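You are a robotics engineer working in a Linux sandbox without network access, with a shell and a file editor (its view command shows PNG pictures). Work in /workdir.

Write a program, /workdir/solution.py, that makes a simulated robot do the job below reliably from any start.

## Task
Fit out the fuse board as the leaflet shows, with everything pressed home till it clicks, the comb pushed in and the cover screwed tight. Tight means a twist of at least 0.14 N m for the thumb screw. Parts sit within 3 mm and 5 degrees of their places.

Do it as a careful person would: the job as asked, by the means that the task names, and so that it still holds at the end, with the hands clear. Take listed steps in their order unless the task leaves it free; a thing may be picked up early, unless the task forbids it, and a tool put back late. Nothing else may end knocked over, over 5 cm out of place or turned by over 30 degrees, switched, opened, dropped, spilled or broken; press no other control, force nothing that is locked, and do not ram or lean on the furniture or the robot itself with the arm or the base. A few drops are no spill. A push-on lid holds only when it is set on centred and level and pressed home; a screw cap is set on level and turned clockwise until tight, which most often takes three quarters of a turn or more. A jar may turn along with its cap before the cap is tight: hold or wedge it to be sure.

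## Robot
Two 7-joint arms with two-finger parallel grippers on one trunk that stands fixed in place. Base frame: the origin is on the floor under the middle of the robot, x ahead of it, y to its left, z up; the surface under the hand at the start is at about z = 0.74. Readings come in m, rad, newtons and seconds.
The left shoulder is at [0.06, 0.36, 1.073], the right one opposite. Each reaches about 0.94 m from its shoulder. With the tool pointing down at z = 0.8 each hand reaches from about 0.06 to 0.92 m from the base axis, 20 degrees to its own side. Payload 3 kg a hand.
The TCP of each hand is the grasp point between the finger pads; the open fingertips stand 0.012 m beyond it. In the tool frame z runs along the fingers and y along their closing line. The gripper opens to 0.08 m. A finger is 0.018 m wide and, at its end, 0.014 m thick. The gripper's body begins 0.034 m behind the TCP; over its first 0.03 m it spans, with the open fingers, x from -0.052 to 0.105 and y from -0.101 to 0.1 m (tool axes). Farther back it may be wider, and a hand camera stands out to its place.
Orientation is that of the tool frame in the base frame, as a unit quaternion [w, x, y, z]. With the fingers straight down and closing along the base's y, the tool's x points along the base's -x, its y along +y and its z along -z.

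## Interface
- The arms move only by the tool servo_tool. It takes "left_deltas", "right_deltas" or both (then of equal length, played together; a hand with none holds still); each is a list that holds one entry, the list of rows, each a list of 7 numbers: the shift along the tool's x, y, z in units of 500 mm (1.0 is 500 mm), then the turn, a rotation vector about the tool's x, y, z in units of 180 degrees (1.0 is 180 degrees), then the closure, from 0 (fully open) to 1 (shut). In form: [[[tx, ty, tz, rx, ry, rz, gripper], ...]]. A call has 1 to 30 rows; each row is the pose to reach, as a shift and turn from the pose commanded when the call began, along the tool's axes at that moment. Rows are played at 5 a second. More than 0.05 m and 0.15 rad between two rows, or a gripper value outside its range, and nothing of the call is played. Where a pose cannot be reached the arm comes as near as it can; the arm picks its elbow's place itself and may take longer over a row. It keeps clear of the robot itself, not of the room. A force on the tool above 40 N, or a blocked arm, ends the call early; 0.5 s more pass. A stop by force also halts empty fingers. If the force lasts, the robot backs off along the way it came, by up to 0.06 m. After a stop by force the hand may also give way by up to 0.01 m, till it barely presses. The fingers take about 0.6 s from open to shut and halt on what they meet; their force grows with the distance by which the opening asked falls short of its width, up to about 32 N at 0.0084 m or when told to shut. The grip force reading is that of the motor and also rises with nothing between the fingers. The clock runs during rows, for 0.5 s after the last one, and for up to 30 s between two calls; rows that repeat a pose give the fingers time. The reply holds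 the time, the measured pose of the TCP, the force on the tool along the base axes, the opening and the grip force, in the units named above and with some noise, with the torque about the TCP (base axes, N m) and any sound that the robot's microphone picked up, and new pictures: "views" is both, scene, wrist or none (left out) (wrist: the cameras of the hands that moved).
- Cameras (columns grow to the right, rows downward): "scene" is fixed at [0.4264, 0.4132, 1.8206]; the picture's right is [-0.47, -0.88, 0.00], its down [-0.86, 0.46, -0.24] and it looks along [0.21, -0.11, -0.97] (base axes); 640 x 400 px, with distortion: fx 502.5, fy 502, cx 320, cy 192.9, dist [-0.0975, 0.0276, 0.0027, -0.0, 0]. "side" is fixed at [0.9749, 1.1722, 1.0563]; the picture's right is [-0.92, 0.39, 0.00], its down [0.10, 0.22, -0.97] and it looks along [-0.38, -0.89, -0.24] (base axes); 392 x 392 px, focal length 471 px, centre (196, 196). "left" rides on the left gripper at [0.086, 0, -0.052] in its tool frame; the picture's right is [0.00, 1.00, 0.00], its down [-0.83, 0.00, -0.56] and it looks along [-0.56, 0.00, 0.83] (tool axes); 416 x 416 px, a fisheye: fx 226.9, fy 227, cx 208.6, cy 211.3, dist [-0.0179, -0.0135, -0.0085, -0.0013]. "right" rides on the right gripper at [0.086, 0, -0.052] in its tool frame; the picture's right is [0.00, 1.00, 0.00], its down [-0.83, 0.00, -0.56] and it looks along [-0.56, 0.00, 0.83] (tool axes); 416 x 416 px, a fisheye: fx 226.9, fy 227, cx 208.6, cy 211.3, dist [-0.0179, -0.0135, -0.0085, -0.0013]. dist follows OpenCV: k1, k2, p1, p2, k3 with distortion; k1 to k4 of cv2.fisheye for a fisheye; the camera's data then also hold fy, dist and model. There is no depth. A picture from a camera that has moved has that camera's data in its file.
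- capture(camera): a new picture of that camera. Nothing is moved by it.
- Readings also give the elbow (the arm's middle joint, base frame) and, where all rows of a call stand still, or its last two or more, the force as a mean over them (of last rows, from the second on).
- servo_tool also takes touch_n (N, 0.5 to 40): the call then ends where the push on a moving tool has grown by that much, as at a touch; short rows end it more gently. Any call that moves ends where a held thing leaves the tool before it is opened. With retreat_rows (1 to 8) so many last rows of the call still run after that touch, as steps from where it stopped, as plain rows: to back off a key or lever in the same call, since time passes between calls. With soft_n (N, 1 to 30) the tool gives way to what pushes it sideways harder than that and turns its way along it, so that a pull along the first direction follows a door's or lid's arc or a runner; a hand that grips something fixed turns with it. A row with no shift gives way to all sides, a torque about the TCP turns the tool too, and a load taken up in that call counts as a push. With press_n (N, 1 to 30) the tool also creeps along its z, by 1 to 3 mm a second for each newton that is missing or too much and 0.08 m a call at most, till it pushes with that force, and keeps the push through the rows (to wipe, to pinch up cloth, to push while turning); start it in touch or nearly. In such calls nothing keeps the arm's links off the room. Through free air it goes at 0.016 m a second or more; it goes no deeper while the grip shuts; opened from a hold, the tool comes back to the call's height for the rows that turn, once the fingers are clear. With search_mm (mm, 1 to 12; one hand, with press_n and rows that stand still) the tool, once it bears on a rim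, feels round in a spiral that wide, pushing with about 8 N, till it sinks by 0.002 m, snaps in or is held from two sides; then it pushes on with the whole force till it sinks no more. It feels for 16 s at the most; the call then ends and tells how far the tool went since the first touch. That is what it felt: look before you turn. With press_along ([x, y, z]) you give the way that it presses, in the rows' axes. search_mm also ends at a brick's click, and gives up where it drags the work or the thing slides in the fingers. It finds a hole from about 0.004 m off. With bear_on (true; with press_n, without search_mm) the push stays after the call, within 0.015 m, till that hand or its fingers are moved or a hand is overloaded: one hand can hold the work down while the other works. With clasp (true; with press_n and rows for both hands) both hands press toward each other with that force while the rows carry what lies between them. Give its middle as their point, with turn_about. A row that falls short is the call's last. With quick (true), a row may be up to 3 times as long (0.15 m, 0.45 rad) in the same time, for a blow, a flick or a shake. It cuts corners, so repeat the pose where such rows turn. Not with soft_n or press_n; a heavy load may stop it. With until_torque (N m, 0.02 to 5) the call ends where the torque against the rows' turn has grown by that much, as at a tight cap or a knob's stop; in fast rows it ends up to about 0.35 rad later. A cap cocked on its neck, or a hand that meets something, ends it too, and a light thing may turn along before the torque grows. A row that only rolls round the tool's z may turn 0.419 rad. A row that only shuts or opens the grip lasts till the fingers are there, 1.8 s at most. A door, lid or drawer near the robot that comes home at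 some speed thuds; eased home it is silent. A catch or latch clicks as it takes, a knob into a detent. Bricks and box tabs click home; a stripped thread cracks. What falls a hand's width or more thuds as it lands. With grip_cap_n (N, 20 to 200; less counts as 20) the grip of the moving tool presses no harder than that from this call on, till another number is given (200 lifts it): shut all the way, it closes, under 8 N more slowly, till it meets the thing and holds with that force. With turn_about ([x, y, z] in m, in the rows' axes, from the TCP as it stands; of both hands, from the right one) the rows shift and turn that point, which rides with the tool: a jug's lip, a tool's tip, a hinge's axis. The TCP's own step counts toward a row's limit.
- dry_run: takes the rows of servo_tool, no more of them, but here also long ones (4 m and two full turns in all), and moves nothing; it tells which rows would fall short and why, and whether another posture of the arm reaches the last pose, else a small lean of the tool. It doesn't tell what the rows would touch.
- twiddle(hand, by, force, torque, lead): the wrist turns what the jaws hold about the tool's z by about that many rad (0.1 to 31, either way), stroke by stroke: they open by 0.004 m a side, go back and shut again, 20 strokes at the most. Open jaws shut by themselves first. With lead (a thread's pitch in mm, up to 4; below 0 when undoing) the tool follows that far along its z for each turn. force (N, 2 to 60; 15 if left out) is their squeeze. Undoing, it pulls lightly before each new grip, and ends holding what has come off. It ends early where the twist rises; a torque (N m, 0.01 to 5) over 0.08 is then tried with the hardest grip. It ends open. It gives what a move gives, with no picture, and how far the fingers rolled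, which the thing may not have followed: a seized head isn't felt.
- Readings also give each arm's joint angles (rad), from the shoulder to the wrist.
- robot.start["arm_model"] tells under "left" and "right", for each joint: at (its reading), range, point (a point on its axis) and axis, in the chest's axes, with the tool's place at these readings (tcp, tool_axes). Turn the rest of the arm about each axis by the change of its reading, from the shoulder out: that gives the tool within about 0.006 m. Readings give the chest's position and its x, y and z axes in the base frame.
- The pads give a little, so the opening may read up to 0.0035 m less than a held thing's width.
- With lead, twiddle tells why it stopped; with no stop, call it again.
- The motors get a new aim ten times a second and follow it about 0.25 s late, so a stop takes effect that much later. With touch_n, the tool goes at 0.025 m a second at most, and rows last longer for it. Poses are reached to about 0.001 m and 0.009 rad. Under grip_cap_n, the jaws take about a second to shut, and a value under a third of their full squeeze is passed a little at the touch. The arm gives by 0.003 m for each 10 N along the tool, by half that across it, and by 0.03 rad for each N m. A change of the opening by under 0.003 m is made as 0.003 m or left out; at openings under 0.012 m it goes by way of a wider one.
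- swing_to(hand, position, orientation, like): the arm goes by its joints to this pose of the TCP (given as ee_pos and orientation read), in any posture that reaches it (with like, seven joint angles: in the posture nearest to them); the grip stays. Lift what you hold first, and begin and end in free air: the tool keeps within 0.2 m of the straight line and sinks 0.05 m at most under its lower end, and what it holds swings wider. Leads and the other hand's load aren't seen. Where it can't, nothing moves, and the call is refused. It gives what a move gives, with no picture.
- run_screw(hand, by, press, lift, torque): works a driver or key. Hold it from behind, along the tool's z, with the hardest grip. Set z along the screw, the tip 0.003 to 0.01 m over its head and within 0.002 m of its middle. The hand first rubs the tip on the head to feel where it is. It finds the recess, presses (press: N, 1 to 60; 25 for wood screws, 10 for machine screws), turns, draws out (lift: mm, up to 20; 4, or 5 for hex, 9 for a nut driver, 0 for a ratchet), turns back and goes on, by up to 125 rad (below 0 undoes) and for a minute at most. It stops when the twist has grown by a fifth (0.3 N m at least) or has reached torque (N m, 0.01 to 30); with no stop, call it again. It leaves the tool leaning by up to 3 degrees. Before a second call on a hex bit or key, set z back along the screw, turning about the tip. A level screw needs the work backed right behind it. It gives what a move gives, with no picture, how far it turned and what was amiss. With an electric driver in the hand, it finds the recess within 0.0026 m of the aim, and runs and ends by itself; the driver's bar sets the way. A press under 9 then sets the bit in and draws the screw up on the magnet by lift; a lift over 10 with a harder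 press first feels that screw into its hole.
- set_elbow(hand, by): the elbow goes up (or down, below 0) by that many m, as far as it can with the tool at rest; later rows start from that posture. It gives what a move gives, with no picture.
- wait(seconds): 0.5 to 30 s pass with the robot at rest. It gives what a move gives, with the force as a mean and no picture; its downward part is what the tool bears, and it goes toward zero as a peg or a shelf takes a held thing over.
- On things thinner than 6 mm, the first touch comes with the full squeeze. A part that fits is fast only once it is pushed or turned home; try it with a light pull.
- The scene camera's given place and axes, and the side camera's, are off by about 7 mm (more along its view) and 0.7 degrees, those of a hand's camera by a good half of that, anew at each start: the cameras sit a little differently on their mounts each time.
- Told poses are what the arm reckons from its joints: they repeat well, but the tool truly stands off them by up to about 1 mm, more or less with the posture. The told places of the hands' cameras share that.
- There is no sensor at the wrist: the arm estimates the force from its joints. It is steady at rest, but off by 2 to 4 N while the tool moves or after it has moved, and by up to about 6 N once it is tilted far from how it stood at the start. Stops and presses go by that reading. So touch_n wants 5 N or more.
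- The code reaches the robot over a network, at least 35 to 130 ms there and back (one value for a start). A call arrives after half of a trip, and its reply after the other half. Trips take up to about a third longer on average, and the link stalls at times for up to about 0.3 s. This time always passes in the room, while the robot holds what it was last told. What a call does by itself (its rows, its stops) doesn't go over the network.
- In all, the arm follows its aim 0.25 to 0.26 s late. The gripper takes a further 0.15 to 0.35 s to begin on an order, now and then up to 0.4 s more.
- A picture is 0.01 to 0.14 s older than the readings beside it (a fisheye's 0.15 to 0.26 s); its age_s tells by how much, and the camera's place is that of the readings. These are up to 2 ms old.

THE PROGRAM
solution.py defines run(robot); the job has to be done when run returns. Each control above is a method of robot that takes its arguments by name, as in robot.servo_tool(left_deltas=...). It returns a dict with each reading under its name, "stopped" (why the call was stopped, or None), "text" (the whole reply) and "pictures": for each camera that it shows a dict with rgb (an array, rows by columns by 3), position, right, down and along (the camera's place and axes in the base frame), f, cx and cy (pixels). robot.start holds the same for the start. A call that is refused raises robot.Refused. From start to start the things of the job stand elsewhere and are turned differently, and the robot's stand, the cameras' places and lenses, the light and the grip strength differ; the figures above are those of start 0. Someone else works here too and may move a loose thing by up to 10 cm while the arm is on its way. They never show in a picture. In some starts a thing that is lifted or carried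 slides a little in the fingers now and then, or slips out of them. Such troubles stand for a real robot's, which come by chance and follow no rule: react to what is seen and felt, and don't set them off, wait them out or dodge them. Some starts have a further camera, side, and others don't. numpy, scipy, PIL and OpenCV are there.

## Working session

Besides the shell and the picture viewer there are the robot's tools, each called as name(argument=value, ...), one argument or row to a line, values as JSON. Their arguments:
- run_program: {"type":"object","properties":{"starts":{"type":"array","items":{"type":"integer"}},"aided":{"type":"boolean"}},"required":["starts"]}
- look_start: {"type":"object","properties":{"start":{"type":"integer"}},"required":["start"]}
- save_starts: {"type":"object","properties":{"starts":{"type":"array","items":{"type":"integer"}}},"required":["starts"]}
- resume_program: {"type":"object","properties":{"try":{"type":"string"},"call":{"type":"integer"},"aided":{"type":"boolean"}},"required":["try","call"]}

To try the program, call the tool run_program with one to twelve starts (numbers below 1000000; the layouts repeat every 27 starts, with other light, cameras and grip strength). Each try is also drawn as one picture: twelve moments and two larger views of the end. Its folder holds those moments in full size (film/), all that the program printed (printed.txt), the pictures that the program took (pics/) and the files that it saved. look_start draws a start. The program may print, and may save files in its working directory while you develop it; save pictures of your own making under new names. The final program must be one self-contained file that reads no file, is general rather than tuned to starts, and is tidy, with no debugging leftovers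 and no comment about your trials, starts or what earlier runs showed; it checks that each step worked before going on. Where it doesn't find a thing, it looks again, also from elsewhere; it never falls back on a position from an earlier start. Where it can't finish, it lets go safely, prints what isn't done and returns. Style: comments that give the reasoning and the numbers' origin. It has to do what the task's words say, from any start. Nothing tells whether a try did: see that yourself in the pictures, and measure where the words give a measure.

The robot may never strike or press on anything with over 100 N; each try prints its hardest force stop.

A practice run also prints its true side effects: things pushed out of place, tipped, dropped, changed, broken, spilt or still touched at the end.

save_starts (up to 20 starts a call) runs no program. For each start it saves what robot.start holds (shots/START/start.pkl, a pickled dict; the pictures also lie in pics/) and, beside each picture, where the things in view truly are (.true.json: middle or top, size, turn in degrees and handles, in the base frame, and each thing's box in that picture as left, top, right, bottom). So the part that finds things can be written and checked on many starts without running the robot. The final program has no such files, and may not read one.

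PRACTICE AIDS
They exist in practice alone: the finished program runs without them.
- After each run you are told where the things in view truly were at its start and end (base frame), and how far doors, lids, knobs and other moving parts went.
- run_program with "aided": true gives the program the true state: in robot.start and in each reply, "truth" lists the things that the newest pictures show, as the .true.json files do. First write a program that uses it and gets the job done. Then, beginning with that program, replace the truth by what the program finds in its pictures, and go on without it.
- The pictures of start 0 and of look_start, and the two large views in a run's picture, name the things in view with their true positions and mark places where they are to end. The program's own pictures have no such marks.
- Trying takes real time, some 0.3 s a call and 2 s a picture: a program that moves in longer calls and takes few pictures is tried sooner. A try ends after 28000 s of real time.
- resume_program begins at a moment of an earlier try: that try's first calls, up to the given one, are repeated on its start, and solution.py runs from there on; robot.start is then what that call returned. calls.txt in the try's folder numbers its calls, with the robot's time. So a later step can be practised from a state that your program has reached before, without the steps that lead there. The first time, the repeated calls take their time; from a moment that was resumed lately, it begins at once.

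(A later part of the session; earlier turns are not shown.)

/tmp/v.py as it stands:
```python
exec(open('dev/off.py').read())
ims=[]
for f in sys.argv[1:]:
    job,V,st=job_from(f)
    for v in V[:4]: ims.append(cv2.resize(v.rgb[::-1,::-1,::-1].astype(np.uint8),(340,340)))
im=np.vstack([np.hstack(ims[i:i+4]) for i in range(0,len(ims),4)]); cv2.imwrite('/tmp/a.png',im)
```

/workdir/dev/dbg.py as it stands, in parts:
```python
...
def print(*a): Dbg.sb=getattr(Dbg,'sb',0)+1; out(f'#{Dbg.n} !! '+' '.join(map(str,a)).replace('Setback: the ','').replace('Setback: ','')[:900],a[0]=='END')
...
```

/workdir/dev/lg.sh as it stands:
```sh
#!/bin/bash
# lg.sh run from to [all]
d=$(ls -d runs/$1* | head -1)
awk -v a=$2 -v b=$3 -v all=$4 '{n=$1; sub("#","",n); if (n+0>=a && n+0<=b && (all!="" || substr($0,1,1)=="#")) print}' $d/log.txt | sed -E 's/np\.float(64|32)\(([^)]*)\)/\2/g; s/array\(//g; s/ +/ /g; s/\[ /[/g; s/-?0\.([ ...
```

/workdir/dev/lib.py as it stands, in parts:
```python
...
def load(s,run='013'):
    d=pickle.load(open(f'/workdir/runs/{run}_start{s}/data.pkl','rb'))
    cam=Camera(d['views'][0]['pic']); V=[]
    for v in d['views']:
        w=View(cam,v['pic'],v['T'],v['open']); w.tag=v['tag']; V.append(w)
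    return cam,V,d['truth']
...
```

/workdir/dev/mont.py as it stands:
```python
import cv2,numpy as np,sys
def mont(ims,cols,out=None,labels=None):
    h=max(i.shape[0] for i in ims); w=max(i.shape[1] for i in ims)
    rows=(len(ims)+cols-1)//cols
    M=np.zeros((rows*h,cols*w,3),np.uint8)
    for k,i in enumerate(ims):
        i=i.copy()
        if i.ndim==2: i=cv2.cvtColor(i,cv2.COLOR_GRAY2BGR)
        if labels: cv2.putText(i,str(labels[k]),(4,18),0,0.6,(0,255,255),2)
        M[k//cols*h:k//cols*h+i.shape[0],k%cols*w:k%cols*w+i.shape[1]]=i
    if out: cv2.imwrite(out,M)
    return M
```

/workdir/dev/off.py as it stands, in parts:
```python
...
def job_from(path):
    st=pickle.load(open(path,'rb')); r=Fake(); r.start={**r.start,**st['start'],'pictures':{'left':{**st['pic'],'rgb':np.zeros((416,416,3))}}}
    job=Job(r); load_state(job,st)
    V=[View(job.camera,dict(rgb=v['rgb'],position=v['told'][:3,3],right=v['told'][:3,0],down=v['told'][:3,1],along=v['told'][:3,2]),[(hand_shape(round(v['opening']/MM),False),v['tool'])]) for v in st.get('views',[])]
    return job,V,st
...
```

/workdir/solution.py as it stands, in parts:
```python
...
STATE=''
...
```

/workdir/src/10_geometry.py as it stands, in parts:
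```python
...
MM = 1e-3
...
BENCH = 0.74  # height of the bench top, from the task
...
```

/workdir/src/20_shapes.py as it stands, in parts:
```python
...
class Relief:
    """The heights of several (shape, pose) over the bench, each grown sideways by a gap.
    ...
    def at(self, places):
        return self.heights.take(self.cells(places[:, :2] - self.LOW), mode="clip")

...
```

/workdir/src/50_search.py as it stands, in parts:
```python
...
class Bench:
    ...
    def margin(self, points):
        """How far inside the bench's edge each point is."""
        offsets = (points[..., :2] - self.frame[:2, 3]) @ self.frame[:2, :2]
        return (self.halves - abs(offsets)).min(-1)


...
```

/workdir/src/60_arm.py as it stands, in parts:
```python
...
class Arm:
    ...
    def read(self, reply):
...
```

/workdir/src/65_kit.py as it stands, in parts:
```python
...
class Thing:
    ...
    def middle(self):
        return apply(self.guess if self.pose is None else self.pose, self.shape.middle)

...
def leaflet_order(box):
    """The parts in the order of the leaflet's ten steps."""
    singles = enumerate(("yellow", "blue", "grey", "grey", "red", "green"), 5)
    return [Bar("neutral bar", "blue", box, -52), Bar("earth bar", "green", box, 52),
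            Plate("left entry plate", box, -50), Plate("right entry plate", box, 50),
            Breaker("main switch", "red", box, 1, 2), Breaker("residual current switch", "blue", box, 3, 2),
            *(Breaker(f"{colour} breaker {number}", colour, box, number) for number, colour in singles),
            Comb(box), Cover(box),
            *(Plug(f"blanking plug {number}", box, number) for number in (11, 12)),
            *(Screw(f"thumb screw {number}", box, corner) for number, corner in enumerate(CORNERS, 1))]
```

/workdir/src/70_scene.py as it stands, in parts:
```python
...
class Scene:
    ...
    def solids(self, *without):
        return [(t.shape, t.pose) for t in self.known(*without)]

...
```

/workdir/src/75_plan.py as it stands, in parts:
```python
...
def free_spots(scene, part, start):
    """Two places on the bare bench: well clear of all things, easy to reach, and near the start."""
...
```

```bash
cd /workdir && cat > dev/ev.sh <<'E'
#!/bin/bash
# ev.sh run from to : events only
W=400 dev/lg.sh $1 $2 $3 | grep -v -E "measure|review |STATE|found [a-z]+ |^#[0-9]+ hold |HOME|gripped|pressed clicked=True|lowered proud=-?[01]\." | python3 -c "
import sys,re
for l in sys.stdin:
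    l=l.strip()
    if ' seek ' in l:
        f=re.findall(r'\((-?[\d.]+), \[([^\]]*)\]',l); b=max(f,key=lambda x:float(x[0])) if f else ('','')
        l=l.split('found=')[0]+' '.join(x[0] for x in f)+' ['+b[1]+']'
    l=re.sub(r'(\d)\.\d\b(?=[ ,\]])',r'\1',l) if 'seek' not in l else re.sub(r'(\d\d)\.\d\b',r'\1',l)
    l=re.sub(r'(\d)\. ',r'\1 ',l).replace(' ,',',').replace(', ',' ').replace('blanking ','').replace('breaker','brk').replace('hold=','').replace(' None)',')')
    print(l[:${W:-120}])
"
E
chmod +x dev/ev.sh; for s in 6 7 23 20; do echo == $s; dev/ev.sh 024_start$s 37 200 | head -40; done
```

```text
== 6
#45 DROP neutral bar share=0.33 box=[103 -122 96]
#46 !! dropped on purpose
#53 seek neutral bar 1.27 -0.02 1.19 [521 309 740 0.0 0.0 39]
#53 seek comb 1.01 0.44 1.23 1.23 [510 351 748 75 34 39]
#53 plan neutral bar (8 [34 0 21 0 180 0 ]) 17)
#67 lowered proud=2.14 entry=[0 -0 2 11 0 0 ] at=[-0 0 3 10 0 -0]
#72 confirm neutral bar offset=[0 1 1 0 0 0]
#73 touch tool=[-0 0 -3 -0 0 0 ]
#75 fingertips proud=1.57
#77 plan earth bar (3 [0 0 21 0 -170 0 ]) 26)
#85 refused row 1 steps farther than a row can; nothing moved
#86 DROP earth bar share=0.64 box=[269 -91 101]
#87 !! dropped on purpose
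#93 seek earth bar 0.85 -0.01 0.68 0.66 0.77 [465 129 740 -0.0 -0.0 134]
#93 plan grey brk 8 (4 [0 0 65 180 0 0 ]) 59)
#105 set down grey brk 8 at=[451 9 739 0 0 -42]
#107 plan red brk 9 (4 [0 0 65 180 0 0 ]) 59)
#119 set down red brk 9 at=[531 129 789 0 0 154]
#120 plan blue brk 6 (4 [0 0 65 180 0 0 ]) 59)
#132 set down blue brk 6 at=[501 209 740 0 0 70]
#134 plan blue brk 6 (4 [0 0 65 180 0 0 ]) 59)
#145 !! part has slipped out of the fingers
#151 seek earth bar 0.59 0.01 0.53 0.53 0.53 [454 111 740 0.0 -0.0 -30]
#151 seek blue brk 6 1.05 -0.05 1.43 1.68 [484 181 747 36 -65 50]
#151 seek red brk 9 1.51 0.01 1.44 [534 122 781 -16 -118 118]
#158 seek earth bar 1.06 0.05 1.05 1.07 1.07 [454 111 741 -1.1 -0.0 -30]
#158 plan yellow brk 5 (4 [0 0 65 180 0 0 ]) 59)
#170 set down yellow brk 5 at=[400 59 739 -0 0 -41]
#172 plan yellow brk 5 (4 [0 0 65 180 0 0 ]) 59)
#182 set down yellow brk 5 at=[401 59 739 0 0 -41]
#185 !! END ['earth bar'] real 707 setbacks 3
== 7
#47 set down blue brk 6 at=[424 1 739 -0 0 -44]
#49 plan neutral bar (1 [-14 0 18 180 0 0 ]) 26)
#59 DROP neutral bar share=0.78 box=[-3 3 99]
#60 !! dropped on purpose
#66 seek neutral bar 0.92 -0.03 1.63 1.64 [649 300 762 -94 -36 53]
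#66 plan neutral bar None
#66 drag neutral bar tool=[638 308 784 0 180 0 ] step=[-7 -18 0 ]
#77 seek neutral bar 0.76 1.33 1.34 [644 291 761 -91 -32 57]
#77 plan neutral bar (24 [-38 -10 11 -83 38 -38]) 30)
#88 set down neutral bar at=[544 176 782 -116 21 116 ]
#90 plan neutral bar (16 [-34 0 7 127 0 127]) 26)
#101 set down neutral bar at=[531 170 781 -53 77 53]
#103 plan grey brk 8 (4 [0 0 65 180 0 0 ]) 59)
#116 set down grey brk 8 at=[495 140 740 -0 -0 -26]
#118 plan red brk 9 (4 [0 0 65 180 0 0 ]) 59)
#131 set down red brk 9 at=[515 82 788 0 -0 58]
#132 plan red brk 9 (4 [0 0 65 180 0 0 ]) 59)
#134 !! red brk 9 is not where it was
#135 !! END ['neutral bar'] real 549 setbacks 2
== 23
#47 set down blue brk 6 at=[507 181 739 0 0 68]
#49 plan neutral bar (1 [0 0 18 180 0 0 ]) 26)
#58 DROP neutral bar share=0.67 box=[25 -20 94]
#59 !! dropped on purpose
#66 seek neutral bar 0.63 -0.12 1.47 1.46 [650 228 774 71 163 4.1]
#66 plan neutral bar (23 [0 0 -3 49 0 173]) 26)
#80 set down neutral bar at=[675 453 781 63 72 -63]
#82 plan neutral bar (16 [-34 0 7 127 0 127]) 26)
#94 set down neutral bar at=[666 441 782 -5 89 6]
#96 plan plug 12 (7 [0 0 18 177 0 -31]) 66)
#106 set down plug 12 at=[657 502 740 -0 0 103]
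#108 plan plug 12 (5 [3 0 13 180 0 0 ]) 66)
#118 set down plug 12 at=[657 502 740 0 -0 103]
#120 plan plug 12 (5 [3 0 13 180 0 0 ]) 66)
#130 set down plug 12 at=[658 502 740 0 -0 103]
#132 plan green brk 10 (4 [0 0 65 180 0 0 ]) 59)
#144 set down green brk 10 at=[457 -48 739 -0 0 43]
#147 !! END ['neutral bar'] real 571 setbacks 1
== 20
#39 !! neutral bar is not where it was
#46 seek neutral bar 0.75 0.84 0.98 0.96 0.98 [429 266 748 0.4 -0.2 67]
#46 plan neutral bar (1 [0 0 16 180 0 -0]) 26)
#56 DROP neutral bar share=0.89 box=[-24 31 96]
#57 !! dropped on purpose
#64 seek neutral bar 0.88 -0.1 1.1 0.97 1.11 [759 168 767 57 -170 1.9]
#71 seek plug 11 0.92 0.66 1.07 1.09 1.06 [685 475 743 10 2.3 -138]
#71 plan neutral bar None
#71 drag neutral bar tool=[723 148 780 0 180 0 ] step=[-18 -7 0 ]
#82 seek neutral bar 0.99 0.86 1.04 1.0 1.04 [759 166 766 -58 169 -2.7]
#82 plan neutral bar None
#82 drag neutral bar tool=[724 145 778 0 180 0 ] step=[-7 18 0 ]
#93 seek neutral bar 0.86 0.17 1.04 1.0 1.0 [759 169 766 -60 165 -3.7]
#93 plan neutral bar None
#93 drag neutral bar tool=[768 185 780 0 180 0 ] step=[-20 0 0]
#104 seek neutral bar 0.7 0.98 1.08 1.07 1.09 [744 169 764 167 55 1.4]
#111 seek plug 12 0.87 0.72 1.03 1.04 1.03 [661 416 762 -29 163 -0.3]
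#111 plan neutral bar None
#111 drag neutral bar tool=[769 181 777 0 180 0 ] step=[0 20 0]
#122 seek neutral bar 0.68 0.47 1.05 1.12 1.13 [748 174 765 164 58 3.0]
#122 plan neutral bar None
#122 drag neutral bar tool=[766 196 778 0 180 0 ] step=[-14 -14 0 ]
#127 !! END ['neutral bar'] real 661 setbacks 2
```

```bash
cd /workdir && export OMP_NUM_THREADS=1 OPENBLAS_NUM_THREADS=1; cat > dev/map.py <<'E'
exec(open('dev/off.py').read())
def chart(job,marks=()):
    b=job.bench; R=Relief(job.solids(),0.5*MM)
    xs=np.arange(0.1,1.2,0.0025); ys=np.arange(-0.5,0.95,0.0025)
    P=np.stack(np.meshgrid(xs,ys,indexing='ij'),-1).reshape(-1,2); P=np.c_[P,np.full(len(P),BENCH)]
    h=R.at(P).reshape(len(xs),-1); ij=np.clip(np.rint((P[:,:2]-b.low)/b.STEP).astype(int),0,b.SIZE-1)
    room=b.room.reshape(b.SIZE,-1)[ij[:,0],ij[:,1]].reshape(h.shape); m=b.margin(P).reshape(h.shape)
    im=np.full(h.shape+(3,),60,np.uint8); im[m>0]=(60,60,160); im[room>0]=(120,170,200); im[h>0]=np.clip(255-h[h>0,None]*1500,0,255)*(1,0.8,0.6)
    px=lambda p:(int((p[1]+0.5)/0.0025),int((p[0]-0.1)/0.0025))
    for r in (0.35,0.8): cv2.circle(im,px(job.arm.points[0]),int(r/0.0025),(0,255,0),1)
    cv2.circle(im,px(job.helper.points[0]),int(0.8/0.0025),(255,0,255),1)
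    for p in marks: cv2.circle(im,px(p),4,(0,0,255),-1)
    return im[::-1,::-1].copy()
if __name__=='__main__':
    ims=[]
    for f in sys.argv[1:]:
        job,V,st=job_from(glob.glob(f'runs/{f}')[0]); p=job.parts[7]
        ims.append(chart(job,free_spots(job,p,p.middle())))
    cv2.imwrite('/tmp/a.png',np.hstack(ims))
E
python dev/map.py '024_start6/review_0053.pkl' '024_start7/review_0066.pkl'
```

```text
(no output)
```

View /tmp/a.png

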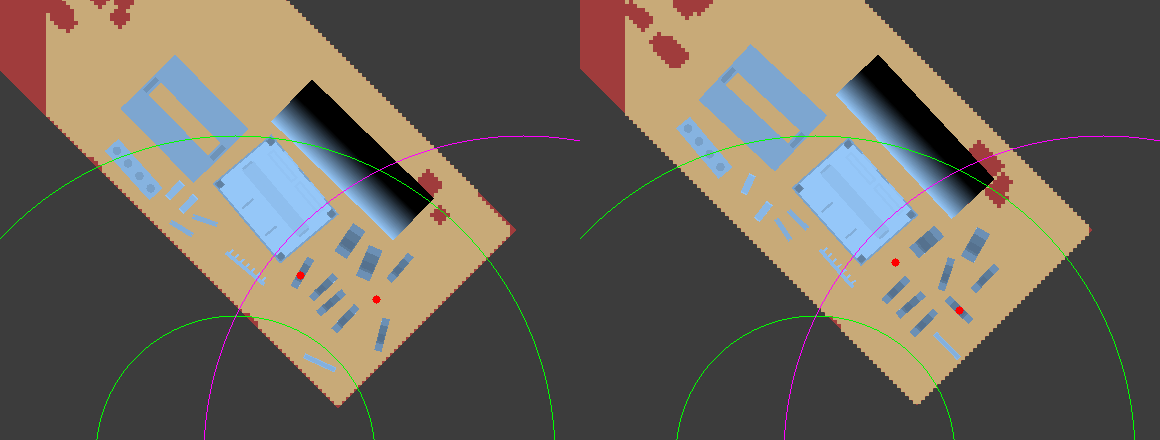

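```bash
cd /workdir && echo == 9; dev/ev.sh 024_start9 300 600 | head -42; echo == 10; dev/ev.sh 024_start10 300 710 | head -60; echo == 22; dev/ev.sh 024_start22 300 400 | head -24; echo == 15;  dev/ev.sh 024_start15 150 175
```

```text
== 9
#310 set down red brk 9 at=[458 145 740 -0 0 151]
#312 plan red brk 9 (1 [3 0 65 180 0 0 ]) 59)
#331 plan green brk 10 (1 [3 0 65 180 0 0 ]) 59)
#353 plan comb (4 [0 -6 22 180 0 0 ]) 22)
#371 confirm comb offset=[-1 -22 0 0 0 0]
#373 pushed at=[0 28 5 0 -0 -0]
#376 confirm comb offset=[-0 -0 0 0 0 0 ]
#376 plan cover (1 [118 0 50 -127 127 0 ]) 26)
#388 DROP cover share=0.58 box=[-143 -20 96]
#389 !! dropped on purpose
#395 seek cover 0.54 0.07 1.39 1.43 [827 355 780 -22 -8.7 -136]
#395 plan cover (1 [118 0 48 -127 127 0 ]) 26)
#399 !! a pose is out of reach
#399 plan cover (2 [118 -7 48 116 -116 20]) 26)
#403 !! a pose is out of reach
#403 plan cover (2 [118 7 48 -116 116 20]) 26)
#407 !! a pose is out of reach
#407 plan cover (3 [118 0 48 -127 127 0 ]) 26)
#407 drag cover tool=[806 370 833 0 180 0 ] step=[-20 0 0]
#418 seek box 0.52 [720 233 740 0.0 0.0 -136]
#418 seek cover 0.66 1.49 1.49 [805 347 776 -20 -7.9 -135]
#425 seek box 0.79 [720 234 740 -0.0 0.0 -136]
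#425 plan cover (1 [118 0 48 -127 127 0 ]) 26)
#429 !! a pose is out of reach
#429 plan cover (2 [118 -7 48 116 -116 20]) 26)
#452 plan plug 11 (1 [0 0 18. 180 0 0]) 66)
#461 DROP plug 11 share=0 box=[-184 -181 94]
#462 !! dropped on purpose
#469 seek plug 11 1.57 -0.52 1.52 [729 493 740 0.0 0.0 -144]
#469 plan plug 11 (1 [0 0 18. 180 0 0]) 66)
#488 plan plug 12 (2 [5 0 23 179 0 -15]) 58)
#497 DROP plug 12 share=0.66 box=[22 -71 98]
#498 !! dropped on purpose
#506 seek plug 12 1.58 0.28 1.52 [662 358 757 179 -6.9 -0.0]
#506 plan plug 12 None
#506 drag plug 12 tool=[660 380 769 90 155 0 ] step=[-40 0 0]
#516 seek plug 12 1.64 1.6 1.6 [622 358 757 179 -6.6 0.0]
#516 plan plug 12 None
#516 drag plug 12 tool=[625 358 769 90 155 0 ] step=[-15 37 0 ]
#528 seek plug 12 1.66 1.58 1.58 [608 394 757 6.7 179 -0.0]
#528 plan plug 12 (22 [3. 0 -1. 0 -20 0]) 66)
#539 set down plug 12 at=[578 424 756 92 -83 58]
== 10
#307 plan red brk 9 (1 [3 0 65 180 0 0 ]) 59)
#325 plan green brk 10 (1 [3 0 65 180 0 0 ]) 59)
#343 plan comb (6 [-37 -6 22 180 0 0 ]) 16)
#361 confirm comb offset=[0 -21 0 0 0 0]
#363 pushed at=[0 25 4 0 0 0]
#366 confirm comb offset=[0 -0 0 0 0 -0]
#366 plan cover (1 [118 0 50 127 -127 0 ]) 26)
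#379 DROP cover share=0.94 box=[-29 1 96]
#380 !! dropped on purpose
#386 seek box 0.52 [705 244 740 0.0 0.0 -135]
#386 seek cover 0.68 0.2 1.18 1.18 [740 275 791 10 4.6 41]
#393 seek box 0.57 [706 245 740 0.0 0.0 -135]
#416 seek box 0.52 [704 244 740 0.0 0.0 -135]
#416 !! box was not found
#423 seek box 0.58 [705 245 740 0.0 0.0 -135]
#446 seek box 0.47 [706 245 740 0.0 0.0 -135]
#446 !! box was not found
#453 seek box 0.52 [704 243 740 -0.0 0.0 -135]
#476 seek box 0.58 [705 245 740 0.0 -0.0 -135]
#476 !! box was not found
#483 seek box 0.58 [705 245 740 0.0 0.0 -135]
#506 seek box 0.64 [705 245 740 0.0 -0.0 -135]
#506 plan cover (1 [118 7 48 121 121 -11]) 26)
#510 !! a pose is out of reach
#510 plan cover (2 [118 12 48 109 109 -30]) 26)
#516 !! cover is not where it was
#523 seek box 0.53 [705 245 740 0.0 0.0 -135]
#523 seek cover 0.64 1.19 1.19 [744 278 791 9.8 4.8 35]
#530 seek box 0.62 [706 245 740 0.0 -0.0 -135]
#530 plan cover (2 [118 12 48 110 -110 30]) 26)
#550 lowered proud=3.67 entry=[0 0 0 0 0 0] at=[-0 -0 4 0 0 0]
#553 felt proud=-0.01 at=[-2 0 2 0 0 0]
#559 plan plug 11 (1 [0 0 18. 180 0 0]) 66)
#568 DROP plug 11 share=0 box=[-188 -174 94]
#569 !! dropped on purpose
#576 seek plug 11 1.63 -0.55 1.57 [719 504 740 0.0 0.0 -143]
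#576 plan plug 11 (1 [0 0 18. 180 0 0]) 66)
#591 pressed clicked=False
#597 confirm plug 11 offset=[-1 0 1 0 0 0]
#598 touch tool=[0 -0 -0 0 0 0]
#600 fingertips proud=0.19
#602 plan plug 12 (4 [0 0 13 127 -127 0 ]) 31)
#611 DROP plug 12 share=0.88 box=[-105 -213 95]
#612 !! dropped on purpose
#619 seek plug 12 1.63 -0.66 1.56 [632 472 757 178 -25 0.0]
#619 plan plug 12 (22 [0 0 -3 0 -32 0 ]) 66)
#631 set down plug 12 at=[628 464 754 -77 -93 -49]
#639 seek plug 12 1.59 1.43 1.51 [624 476 748 77 -63 77]
#639 plan plug 12 (10 [12 0 15 157 0 -87]) 66)
#650 !! plug 12 has slid in the fingers
#652 !! plug 12 has slid in the fingers
#656 set down plug 12 at=[622 471 740 -36 -3 -165 ]
#665 seek plug 12 1.48 -0.05 1.44 [604 466 757 16 -179 0.0]
#665 plan plug 12 (22 [0 0 -3 49 0 173 ]) 66)
#678 set down plug 12 at=[614 469 755 77 93 -49]
#688 seek plug 12 1.54 1.38 1.45 [616 460 748 -77 63 77]
#688 plan plug 12 (10 [-12 0 8 157 0 87]) 66)
#700 set down plug 12 at=[615 464 744 17 20 -78]
#703 !! END ['plug 12'] real 1766 setbacks 14
== 22
#301 confirm comb offset=[0 -0 0 0 0 0 ]
#301 plan cover (0 [118 0 48 -127 127 0 ]) 26)
#313 DROP cover share=0.55 box=[-180 -18 96]
#314 !! dropped on purpose
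#320 seek cover 0.48 0.12 0.89 1.03 1.03 [853 392 811 44 -155 7.6]
#320 plan cover None
#320 drag cover tool=[830 405 801 0 180 0 ] step=[-15 37 0 ]
#330 seek cover 0.43 0.98 1.41 1.41 [844 387 781 -24 -7.0 -146]
#330 plan cover (1 [118 0 48 -127 127 0 ]) 26)
#335 !! a pose is out of reach
#335 plan cover (2 [118 7 48 -116 116 20]) 26)
#339 !! box is not where it was
#345 seek box 0.97 [750 231 740 -0.0 0.0 -140]
#345 plan cover (2 [118 7 48 -116 116 20]) 26)
#349 !! a pose is out of reach
#349 plan cover (2 [118 -7 48 116 -116 20]) 26)
#353 !! box is not where it was
#359 seek box 1.01 [779 259 740 -0.0 0.0 -141]
#359 plan cover (2 [118 -7 48 116 -116 20]) 26)
#363 !! a pose is out of reach
#363 plan cover (3 [118 0 48 -127 127 0 ]) 26)
#363 drag cover tool=[826 405 831 0 180 0 ] step=[20 0 0]
#372 seek box 0.92 [810 297 740 0.0 0.0 -140]
#372 seek cover 0.27 -0.15 0.91 0.91 0.93 [960 433 815 55 -159 18]
== 15
#160 confirm right entry plate offset=[0 -0 0 0 0 -0]
#161 touch tool=[0 -0 0 -0 0 -0]
#163 fingertips proud=-0.49
#165 plan main switch (0 [0 0 65 180 0 0 ]) 59)
```

```bash
cd /workdir && W=130 dev/lg.sh 024_start15 200 222 all | grep -v -E "captu|measure|review" | head -22 | sed 's/servo l //'; echo; W=130 dev/lg.sh 024_start10 589 601 all | grep -v -E "captu|measure"| sed 's/servo l //'; echo;  W=150 dev/lg.sh 024_start20 71 100 all | grep -E "press_n|touch_n|40 N|force" | sed 's/servo l //'; python /tmp/v.py runs/024_start20/review_0064.pkl 2>/dev/null; python - <<'E'
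import pickle,cv2,numpy as np
st=pickle.load(open('/workdir/runs/024_start20/review_0064.pkl','rb'))
cv2.imwrite('/tmp/a.png',np.hstack([v['rgb'][::-1,::-1,::-1] for v in st['views'][:3]]))
E
```

```text
 200 t437 p[720 250.7 847.5] f[-1.4 0.6 0.2] o59.1 
 202 t439 touch_n=8 p[719.7 250.4 836.4] f[-0.9 1.1 1.6] o59.1 
 204 t442 touch_n=8 p[719.8 250.4 810.9] f[0.3 0.5 1.4] o59.1 
 205 t444 p[719.7 250.4 811. ] f[0.1 0.4 1.3] o44.8 
#205 gripped opening=44.8 width=44.85 off=[-0.1 -0.4 -0.5 0.1 -0.2 0.2]
 206 t446 p[720.1 250 900.7] f[0 0.4 -2.4] o44.8 
 207 t447 p[750.3 281. 900.2] f[-0.4 0.4 -3. ] o44.8 
#208 hold residual current switch m1.28 e0.61 drift=1.55 [-0.3 -0.6 -0.5 0 0.2 0.3]
 209 t452 touch_n=8 p[751.7 281.3 820.6] f[-0.8 1.3 -1.4] o44.8 
#210 hold residual current switch m1.37 e0.7 drift=1.12 [-0.3 -0.3 -0.4 0.2 0.1 0.2]
 211 t454 touch_n=8 p[753.1 282.4 820.1] f[-0.9 0.5 -1.5] o44.8 
 212 t455 touch_n=6 p[753.3 283.4 812.2] f[-0.9 -0.6 1.7] o44.8 ['row 2 : TOUCH;']
#212 lowered proud=-0.6 entry=[0 0 1.5 0 0 0 ] at=[-0.3 -0.1 -0.5 -0.1 0 -0.3]
 213 t458 press_n=30 p[753.3 283.4 811.2] f[-4.8 0.3 22.6] o44.8 ['heard: snap']
 214 t459 p[753.3 283.5 811.3] f[2.1 -0.4 16.2] o44.8 
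#214 pressed clicked=True
 215 t461 p[753.3 283.4 811.3] f[-0.5 -0.4 1.6] o50.8 
 216 t462 p[750 283.8 836.5] f[-0.4 0 -0.9] o50.8 
 217 t464 p[749.9 283.8 847.8] f[-0.4 1.6 -1.4] o50.8 
#217 HOME residual current switch 
#217 STATE 6 real=723.22
#217 plan yellow breaker 5 hold=(1.0, [3. , 0 , 65.4, 180 , 0 , 0 ]), 59, None)

 589 t1333 touch_n=6 p[652.7 190.5 817.9] f[-0.3 0 0 ] o50.8 ['row 2 : TOUCH;']
#589 lowered proud=-0.71 entry=[0 0 1. 0 0 0] at=[-0.4 0.2 -0.6 -0.3 0 -0.1]
 590 t1335 press_n=30 p[653.5 190.1 817.6] f[-3.6 1.1 24.5] o50.8 
 591 t1337 p[653.2 190.2 817.6] f[3.3 -0.6 15.7] o50.8 
#591 pressed clicked=False
 592 t1338 p[653. 190.1 817.7] f[-1.5 0 0.4] o56.7 
 593 t1340 p[648.6 191.4 837. ] f[0.3 1.1 -1.4] o56.7 
 594 t1341 p[648.8 191.3 847.8] f[-0.7 0.1 -0.5] o56.7 
 595 t1346 p[651.2 189.4 846.5] f[0.3 -0.4 -0.3] o9.5 
 596 t1348 p[651.1 189.9 847. ] f[-0.3 -0.4 0.8] o9.5 
#597 confirm blanking plug 11 offset=[-1. 0.3 1. 0 0 0.1]
 598 t1351 touch_n=6 p[650.9 189.5 828.6] f[-0.1 -0.4 0.7] o9.5 ['row 2 : TOUCH;']
#598 touch tool=[0 -0.1 -0.1 0 0.1 0.2]
 599 t1353 press_n=30 p[651.8 189.2 828.4] f[-3.2 1. 25.4] o10.1 
 600 t1354 p[650.6 189.5 828.7] f[1.6 -0.4 14.3] o9.5 
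#600 fingertips proud=0.19
 601 t1356 p[647.9 190.9 838.2] f[-0.2 0.2 -0.6] o9.5 
#601 HOME blanking plug 11 
#601 STATE 15 real=1586.62

 73 t199 touch_n=6 p[725.3 148.2 780.3] f[-0.8 0.9 0.2] o0.0 ['row 3 : TOUCH;']
 74 t202 press_n=6 p[724. 147.3 780.4] f[0.3 0.6 0.3] o0.0 ['stops so far: 1, the hardest at 40 N', 'row 11 : the force on the tool passed its
 75 t203 p[724.3 147.6 846.8] f[-0.4 0.3 -1.4] o0.0 ['stops so far: 1, the hardest at 40 N']
 76 t208 p[765.8 172. 888.9] f[0.9 0.3 -1.7] o0.0 ['stops so far: 1, the hardest at 40 N']
 77 t210 p[776.8 178.2 900.3] f[1.3 0.9 -0.2] o0.0 ['stops so far: 1, the hardest at 40 N']
 79 t214 p[717.1 192.4 900.1] f[1.2 0.3 -1.3] o0.0 ['stops so far: 1, the hardest at 40 N']
 81 t232 p[703.7 144.3 899.7] f[-0.3 0.9 -0.4] o0.0 ['stops so far: 1, the hardest at 40 N']
 83 t244 p[724.7 146.2 847.2] f[0.1 -0.4 0.3] o0.0 ['stops so far: 1, the hardest at 40 N']
 84 t248 touch_n=6 p[724.5 145.9 780.1] f[-0.1 2.2 1.6] o0.0 ['stops so far: 1, the hardest at 40 N', 'row 3 : TOUCH;']
 85 t253 press_n=6 p[718. 163.8 780.4] f[-0.3 -0.4 7.5] o0.1 ['stops so far: 1, the hardest at 40 N']
 86 t255 p[716.9 164.7 843.3] f[0.8 -0.7 -0.7] o0.0 ['stops so far: 1, the hardest at 40 N']
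 87 t259 p[773.8 201. 891.1] f[-0.2 0.8 -1. ] o0.0 ['stops so far: 1, the hardest at 40 N']
 88 t261 p[783.4 207.5 899.7] f[0.2 1.3 0.1] o0.0 ['stops so far: 1, the hardest at 40 N']
 90 t264 p[731.4 218.6 900.2] f[0.6 0.8 -0.4] o0.0 ['stops so far: 1, the hardest at 40 N']
 92 t268 p[717.7 164. 899.7] f[1. 0.9 -0.4] o0.0 ['stops so far: 1, the hardest at 40 N']
 94 t281 p[768.6 185.3 847.2] f[-0.2 0.6 -0.9] o0.0 ['stops so far: 1, the hardest at 40 N']
 95 t285 touch_n=6 p[768.2 185.3 786.2] f[-0.2 0.7 0.2] o0.0 ['stops so far: 1, the hardest at 40 N', 'row 2 : TOUCH;']
 96 t290 press_n=6 p[750.6 185.2 785.8] f[2.6 1.5 3.4] o0.0 ['stops so far: 1, the hardest at 40 N']
 97 t292 p[749. 185.1 843.1] f[0.8 0.7 -1.1] o0.0 ['stops so far: 1, the hardest at 40 N']
 98 t296 p[769.7 193.7 892.4] f[-0.3 0.9 -0.9] o0.0 ['stops so far: 1, the hardest at 40 N']
 99 t298 p[771.3 194.8 900.4] f[0.5 1.3 -0.2] o0.0 ['stops so far: 1, the hardest at 40 N']
```

View /tmp/a.png

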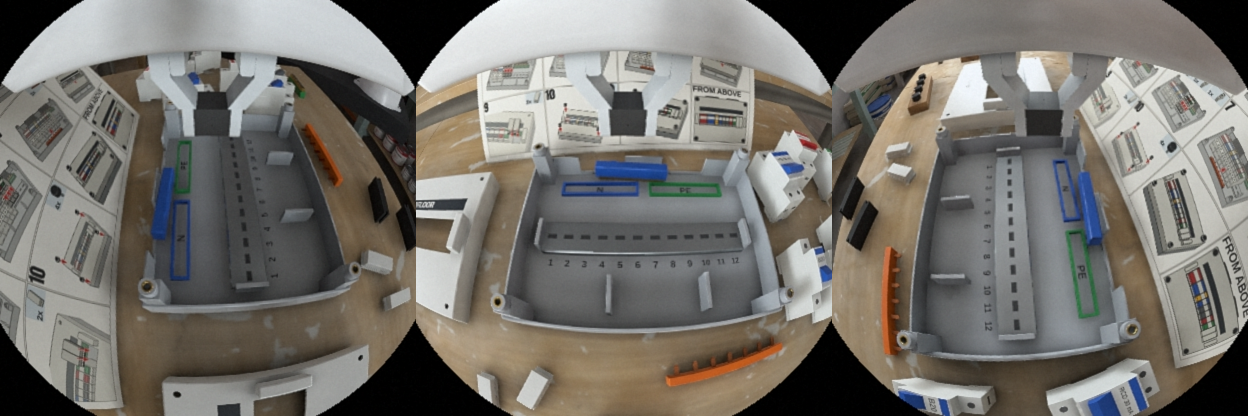

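```bash
cd /workdir; ls; wc -l src/*.py; cat src/10_geometry.py src/20_shapes.py
```

```text
dev
pics
runs
shots
solution.py
src
start0
    67 src/10_geometry.py
   215 src/20_shapes.py
   116 src/30_parts.py
   218 src/40_camera.py
   309 src/50_search.py
   151 src/60_arm.py
   226 src/65_kit.py
   297 src/70_scene.py
   194 src/75_plan.py
   414 src/80_job.py
  2207 total
import collections
import contextlib
import functools
import itertools
import re

import cv2
import numpy as np
from scipy import ndimage
from scipy.spatial.transform import Rotation

MM = 1e-3
DEG = np.pi / 180
UP = np.array([0.0, 0.0, 1.0])
BENCH = 0.74  # height of the bench top, from the task


# --------------------------------------------------------------------------------------
# Poses: 4 x 4 matrices, in metres.
# --------------------------------------------------------------------------------------

def pose(position=(0, 0, 0), turn=(0, 0, 0)):
    """A pose from a position and a rotation vector or matrix."""
    T = np.eye(4)
    T[:3, :3] = turn if np.ndim(turn) == 2 else Rotation.from_rotvec(turn).as_matrix()
    T[:3, 3] = position
    return T


def shift(x=0.0, y=0.0, z=0.0):
    return pose((x, y, z))


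def spin(x=0.0, y=0.0, z=0.0):
    return pose(turn=(x, y, z))


def inverse(T):
    return pose(-T[:3, :3].T @ T[:3, 3], T[:3, :3].T)


def apply(T, points):
    return np.asarray(points) @ T[:3, :3].T + T[:3, 3]


def turn_of(T):
    return Rotation.from_matrix(T[:3, :3]).as_rotvec()


def heading(T):
    return np.arctan2(T[1, 0], T[0, 0])


def wrap(angle):
    return (angle + np.pi) % (2 * np.pi) - np.pi


def apart(A, B):
    """Distance and angle between two poses."""
    D = inverse(A) @ B
    return np.linalg.norm(D[:3, 3]), np.linalg.norm(turn_of(D))


def unit(v):
    return v / (np.linalg.norm(v, axis=-1, keepdims=True) + 1e-12)


# --------------------------------------------------------------------------------------
# Shapes: unions of painted convex solids, given in millimetres.
# --------------------------------------------------------------------------------------

# Median RGB of each material in the hand camera's pictures, once the bench's wood is scaled
# to its value here, and the spread of its warmth, greenness and brightness (see `tint`).
PAINTS = {
    "wood": ((120, 103, 80), (0.07, 0.025, 0.35)),
    "white": ((180, 181, 174), (0.05, 0.020, 0.33)),
    "case": ((103, 105, 106), (0.04, 0.020, 0.33)),
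    "steel": ((89, 91, 90), (0.04, 0.020, 0.25)),
    "grey": ((71, 73, 75), (0.05, 0.020, 0.20)),
    "black": ((33, 33, 32), (0.09, 0.030, 0.28)),
    "blue": ((38, 67, 128), (0.35, 0.070, 0.30)),
    "green": ((44, 99, 59), (0.18, 0.180, 0.30)),
    "red": ((137, 40, 41), (0.25, 0.140, 0.28)),
    "yellow": ((171, 128, 26), (0.45, 0.180, 0.28)),
    "orange": ((182, 85, 28), (0.30, 0.100, 0.30)),
    "copper": ((96, 55, 31), (0.20, 0.050, 0.35)),
    "brass": ((94, 81, 56), (0.28, 0.090, 0.33)),
    "block": ((118, 86, 58), (0.08, 0.030, 0.30)),
}
PAINT = {name: i for i, name in enumerate(PAINTS)}
RGB, SPREAD = (np.array(column, np.float32) for column in zip(*PAINTS.values()))
LOG_RGB = np.log(RGB + 10)
NOTHING = -1


def prism(outline, axis, low, high, paint, sharp=True):
    """A convex counter-clockwise outline drawn out along an axis (0, 1 or 2).

    The outline is in the two axes that follow that axis. Without `sharp`, the outline stands
    for a round one, whose lengthwise edges only count where they form the silhouette.
    """
    a = np.asarray(outline, float) * MM
    b = np.roll(a, -1, 0)
    order = np.argsort([(axis + 1) % 3, (axis + 2) % 3, axis])

    def lift(flat, level):
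        return np.c_[flat, np.full(len(flat), level)][:, order]

    side = unit(np.c_[b[:, 1] - a[:, 1], a[:, 0] - b[:, 0]])
    normals = np.r_[lift(side, 0), [-np.eye(3)[axis], np.eye(3)[axis]]]
    offsets = np.r_[(side * a).sum(1), -low * MM, high * MM]
    starts = np.r_[lift(a, low * MM), lift(a, high * MM), lift(a, low * MM)]
    ends = np.r_[lift(b, low * MM), lift(b, high * MM), lift(a, high * MM)]
    if not sharp:
        starts, ends = starts[:-len(a)], ends[:-len(a)]
    return normals, offsets, starts, ends, PAINT[paint]


def block(xs, ys, zs, paint):
    (x0, x1), (y0, y1) = sorted(xs), sorted(ys)
    return prism([(x0, y0), (x1, y0), (x1, y1), (x0, y1)], 2, zs[0], zs[1], paint)


def disc(x, y, radius, zs, paint, sides=12):
    turns = (np.arange(sides) + 0.5) * 2 * np.pi / sides
    outline = (x, y) + radius / np.cos(np.pi / sides) * np.c_[np.cos(turns), np.sin(turns)]
    return prism(outline, 2, zs[0], zs[1], paint, sharp=False)


def shifted(solid, step):
    normals, offsets, starts, ends, paint = solid
    return normals, offsets + normals @ step, starts + step, ends + step, paint


def span(middle, width):
    return middle - width / 2, middle + width / 2


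def inlay(level):
    """Heights of a thin solid that only repaints the face at this level."""
    return level - 0.5, level + 0.01


class Shape:
    """Convex solids with points along the edges of their union. Later solids repaint.

    `mark` is the paint that tells the shape from others of the same form.
    """

    def __init__(self, solids, step=3.0, mark=None):
        self.solids, self.mark = solids, PAINT.get(mark)
        self.paints = np.array([s[4] for s in solids])
        # Solids with equally many faces are worked on together.
        sizes = np.array([len(s[1]) for s in solids])
        self.groups = [(members, *(np.array([solids[i][k] for i in members], np.float32) for k in (0, 1)))
                       for members in (np.flatnonzero(sizes == size) for size in np.unique(sizes))]
        starts = np.concatenate([s[2] for s in solids])
        ends = np.concatenate([s[3] for s in solids])
        self.corners = starts
        self.low, self.high = starts.min(0), starts.max(0)
        self.middle = (self.low + self.high) / 2
        self.radius = np.linalg.norm(self.high - self.middle)

        lengths = np.linalg.norm(ends - starts, axis=1)
        counts = np.where(lengths < 0.8 * MM, 0, np.maximum(1, lengths // (step * MM))).astype(int)
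        edge = np.repeat(np.arange(len(counts)), counts)
        share = np.concatenate([(np.arange(n) + 0.5) / n for n in counts if n])
        points = starts[edge] + (ends - starts)[edge] * share[:, None]
        along = unit(ends - starts)[edge]
        # A true edge has air beside it, and either a crease or a change of paint.
        u = unit(np.cross(along, (0.31, 0.57, 0.76)))
        v = np.cross(along, u)
        ring = np.array([self.paint_at(points + 0.15 * MM * (np.cos(t) * u + np.sin(t) * v))
                         for t in np.arange(12) * np.pi / 6])
        air = (ring == NOTHING).sum(0)
        mixed = ring.max(0) != np.where(ring == NOTHING, 99, ring).min(0)
        keep = np.flatnonzero((air > 0) & ((abs(air - 6) > 1) | mixed))
        self.points, self.along = points[keep], along[keep]

    def skin(self):
        """Points all over the outside, their paints, and the sides from which they show."""
        found = []
        step = np.clip(self.radius / 25, 1 * MM, 4 * MM)
        for axis, side in itertools.product(range(3), (-1, 1)):
            ranges = [np.arange(a + step / 2, b, step) for a, b in zip(self.low, self.high)]
            ranges[axis] = self.middle[axis:axis + 1]
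            facing = side * np.eye(3)[axis]
            eye = self.middle + 5 * facing
            rays = unit(np.stack(np.meshgrid(*ranges), -1).reshape(-1, 3) - eye)
            depth, paint = self.cast(eye, rays)
            hit = paint != NOTHING
            found.append((eye + rays[hit] * depth[hit, None], paint[hit], np.tile(facing, (hit.sum(), 1))))
        order = np.random.default_rng(0).permutation(sum(len(f[0]) for f in found))
        return [np.concatenate(column)[order] for column in zip(*found)]

    def distances(self, points):
        """A lower bound of each point's distance from each solid; below zero inside it."""
        points = np.ascontiguousarray(points.T, np.float32)
        result = np.empty((len(self.solids), points.shape[1]), np.float32)
        for members, normals, offsets in self.groups:
            result[members] = (normals @ points - offsets[..., None]).max(1)
        return result

    def paint_at(self, points):
        """The paint at each point (in the shape's frame), NOTHING in the air."""
        inside = self.distances(points)[::-1] <= 0
        return np.where(inside.any(0), self.paints[::-1][inside.argmax(0)], NOTHING)

    def cast(self, origin, rays):
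        """Depth and paint of the first solid that each ray meets (in the shape's frame)."""
        rays = np.ascontiguousarray(rays.T, np.float32)
        nearness, paints = np.zeros(rays.shape[1], np.float32), np.full(rays.shape[1], NOTHING)
        for normals, offsets, _, _, paint in self.solids:
            # In terms of 1 / depth, a ray is inside a solid from the last face that looks at
            # the origin to the first one that does not.
            room = offsets - normals @ origin + 1e-9
            slopes = np.float32(normals / room[:, None]) @ rays
            enter, leave = slopes[room < 0].min(0, initial=1e4), slopes[room > 0].max(0, initial=0)
            wins = np.flatnonzero(enter > np.maximum(leave, nearness))
            nearness[wins], paints[wins] = enter[wins], paint
        return np.where(nearness > 0, 1 / (nearness + 1e-9), np.inf), paints


def cast(things, origin, rays):
    """Depth, paint and index of the nearest of several (shape, pose) along each ray."""
    depth = np.full(len(rays), np.inf)
    paint = np.full(len(rays), NOTHING)
    owner = np.full(len(rays), -1)
    for i, (shape, T) in enumerate(things):
        to_middle = apply(T, shape.middle) - origin
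        tangent = to_middle @ to_middle - shape.radius ** 2
        near = np.flatnonzero(rays @ to_middle > (np.sqrt(tangent) if tangent > 0 else -np.inf))
        if len(near):
            d, p = shape.cast(apply(inverse(T), origin), rays[near] @ T[:3, :3])
            wins = d < depth[near]
            near = near[wins]
            depth[near], paint[near], owner[near] = d[wins], p[wins], i
    return depth, paint, owner


class Relief:
    """The heights of several (shape, pose) over the bench, each grown sideways by a gap.

    The hand comes down and goes up along the vertical, so this map tells where it has room.
    """

    STEP = 0.5 * MM
    LOW, SIZE = np.array([-0.2, -0.7]), 4000  # two metres square, well past the arm's reach

    def __init__(self, things, gap):
        self.heights = np.zeros((self.SIZE, self.SIZE), np.float32)
        slabs = [slab for shape, T in things for solid in shape.solids for slab in self.slabs(solid, T)]
        for top, points in sorted(slabs, key=lambda slab: slab[0]):
            outline = cv2.convexHull(np.rint((points[:, :2] - self.LOW) / self.STEP).astype(np.int32))
            cv2.fillConvexPoly(self.heights, outline, top - BENCH)
            cv2.polylines(self.heights, [outline], True, top - BENCH, round(2 * gap / self.STEP))

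    @staticmethod
    def slabs(solid, T):
        """(height, corners) of a solid: in one piece if its top is level, else in steps of 2 mm."""
        a, b = apply(T, solid[2]), apply(T, solid[3])
        if (solid[0] @ T[2, :3]).max() > 0.999:
            yield a[:, 2].max(), a
            return
        for level in np.arange(a[:, 2].min(), a[:, 2].max(), 2 * MM):
            share = np.clip((level - a[:, 2:]) / (b[:, 2:] - a[:, 2:] + 1e-12), 0, 1)
            points = np.r_[a, a + share * (b - a)]
            yield min(level + 2 * MM, a[:, 2].max()), points[points[:, 2] > level - 1e-6]

    def cells(self, offsets):
        return np.rint(offsets[:, :2] / self.STEP).astype(np.int32) @ (1, self.SIZE)

    def at(self, places):
        return self.heights.take(self.cells(places[:, :2] - self.LOW), mode="clip")

    def headroom(self, shape, axes, places):
        """For a shape with these axes at each of the places: how far it is above the relief."""
        points, _, facing = shape.skin
        points = np.r_[points[facing @ axes[2] < -0.1], shape.points, shape.corners] @ axes.T
        below = self.heights.take(self.cells(places[:, :2] - self.LOW)[:, None] + self.cells(points), mode="clip")
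        return (np.float32(points[:, 2]) - below).min(1) + places[:, 2] - BENCH
```

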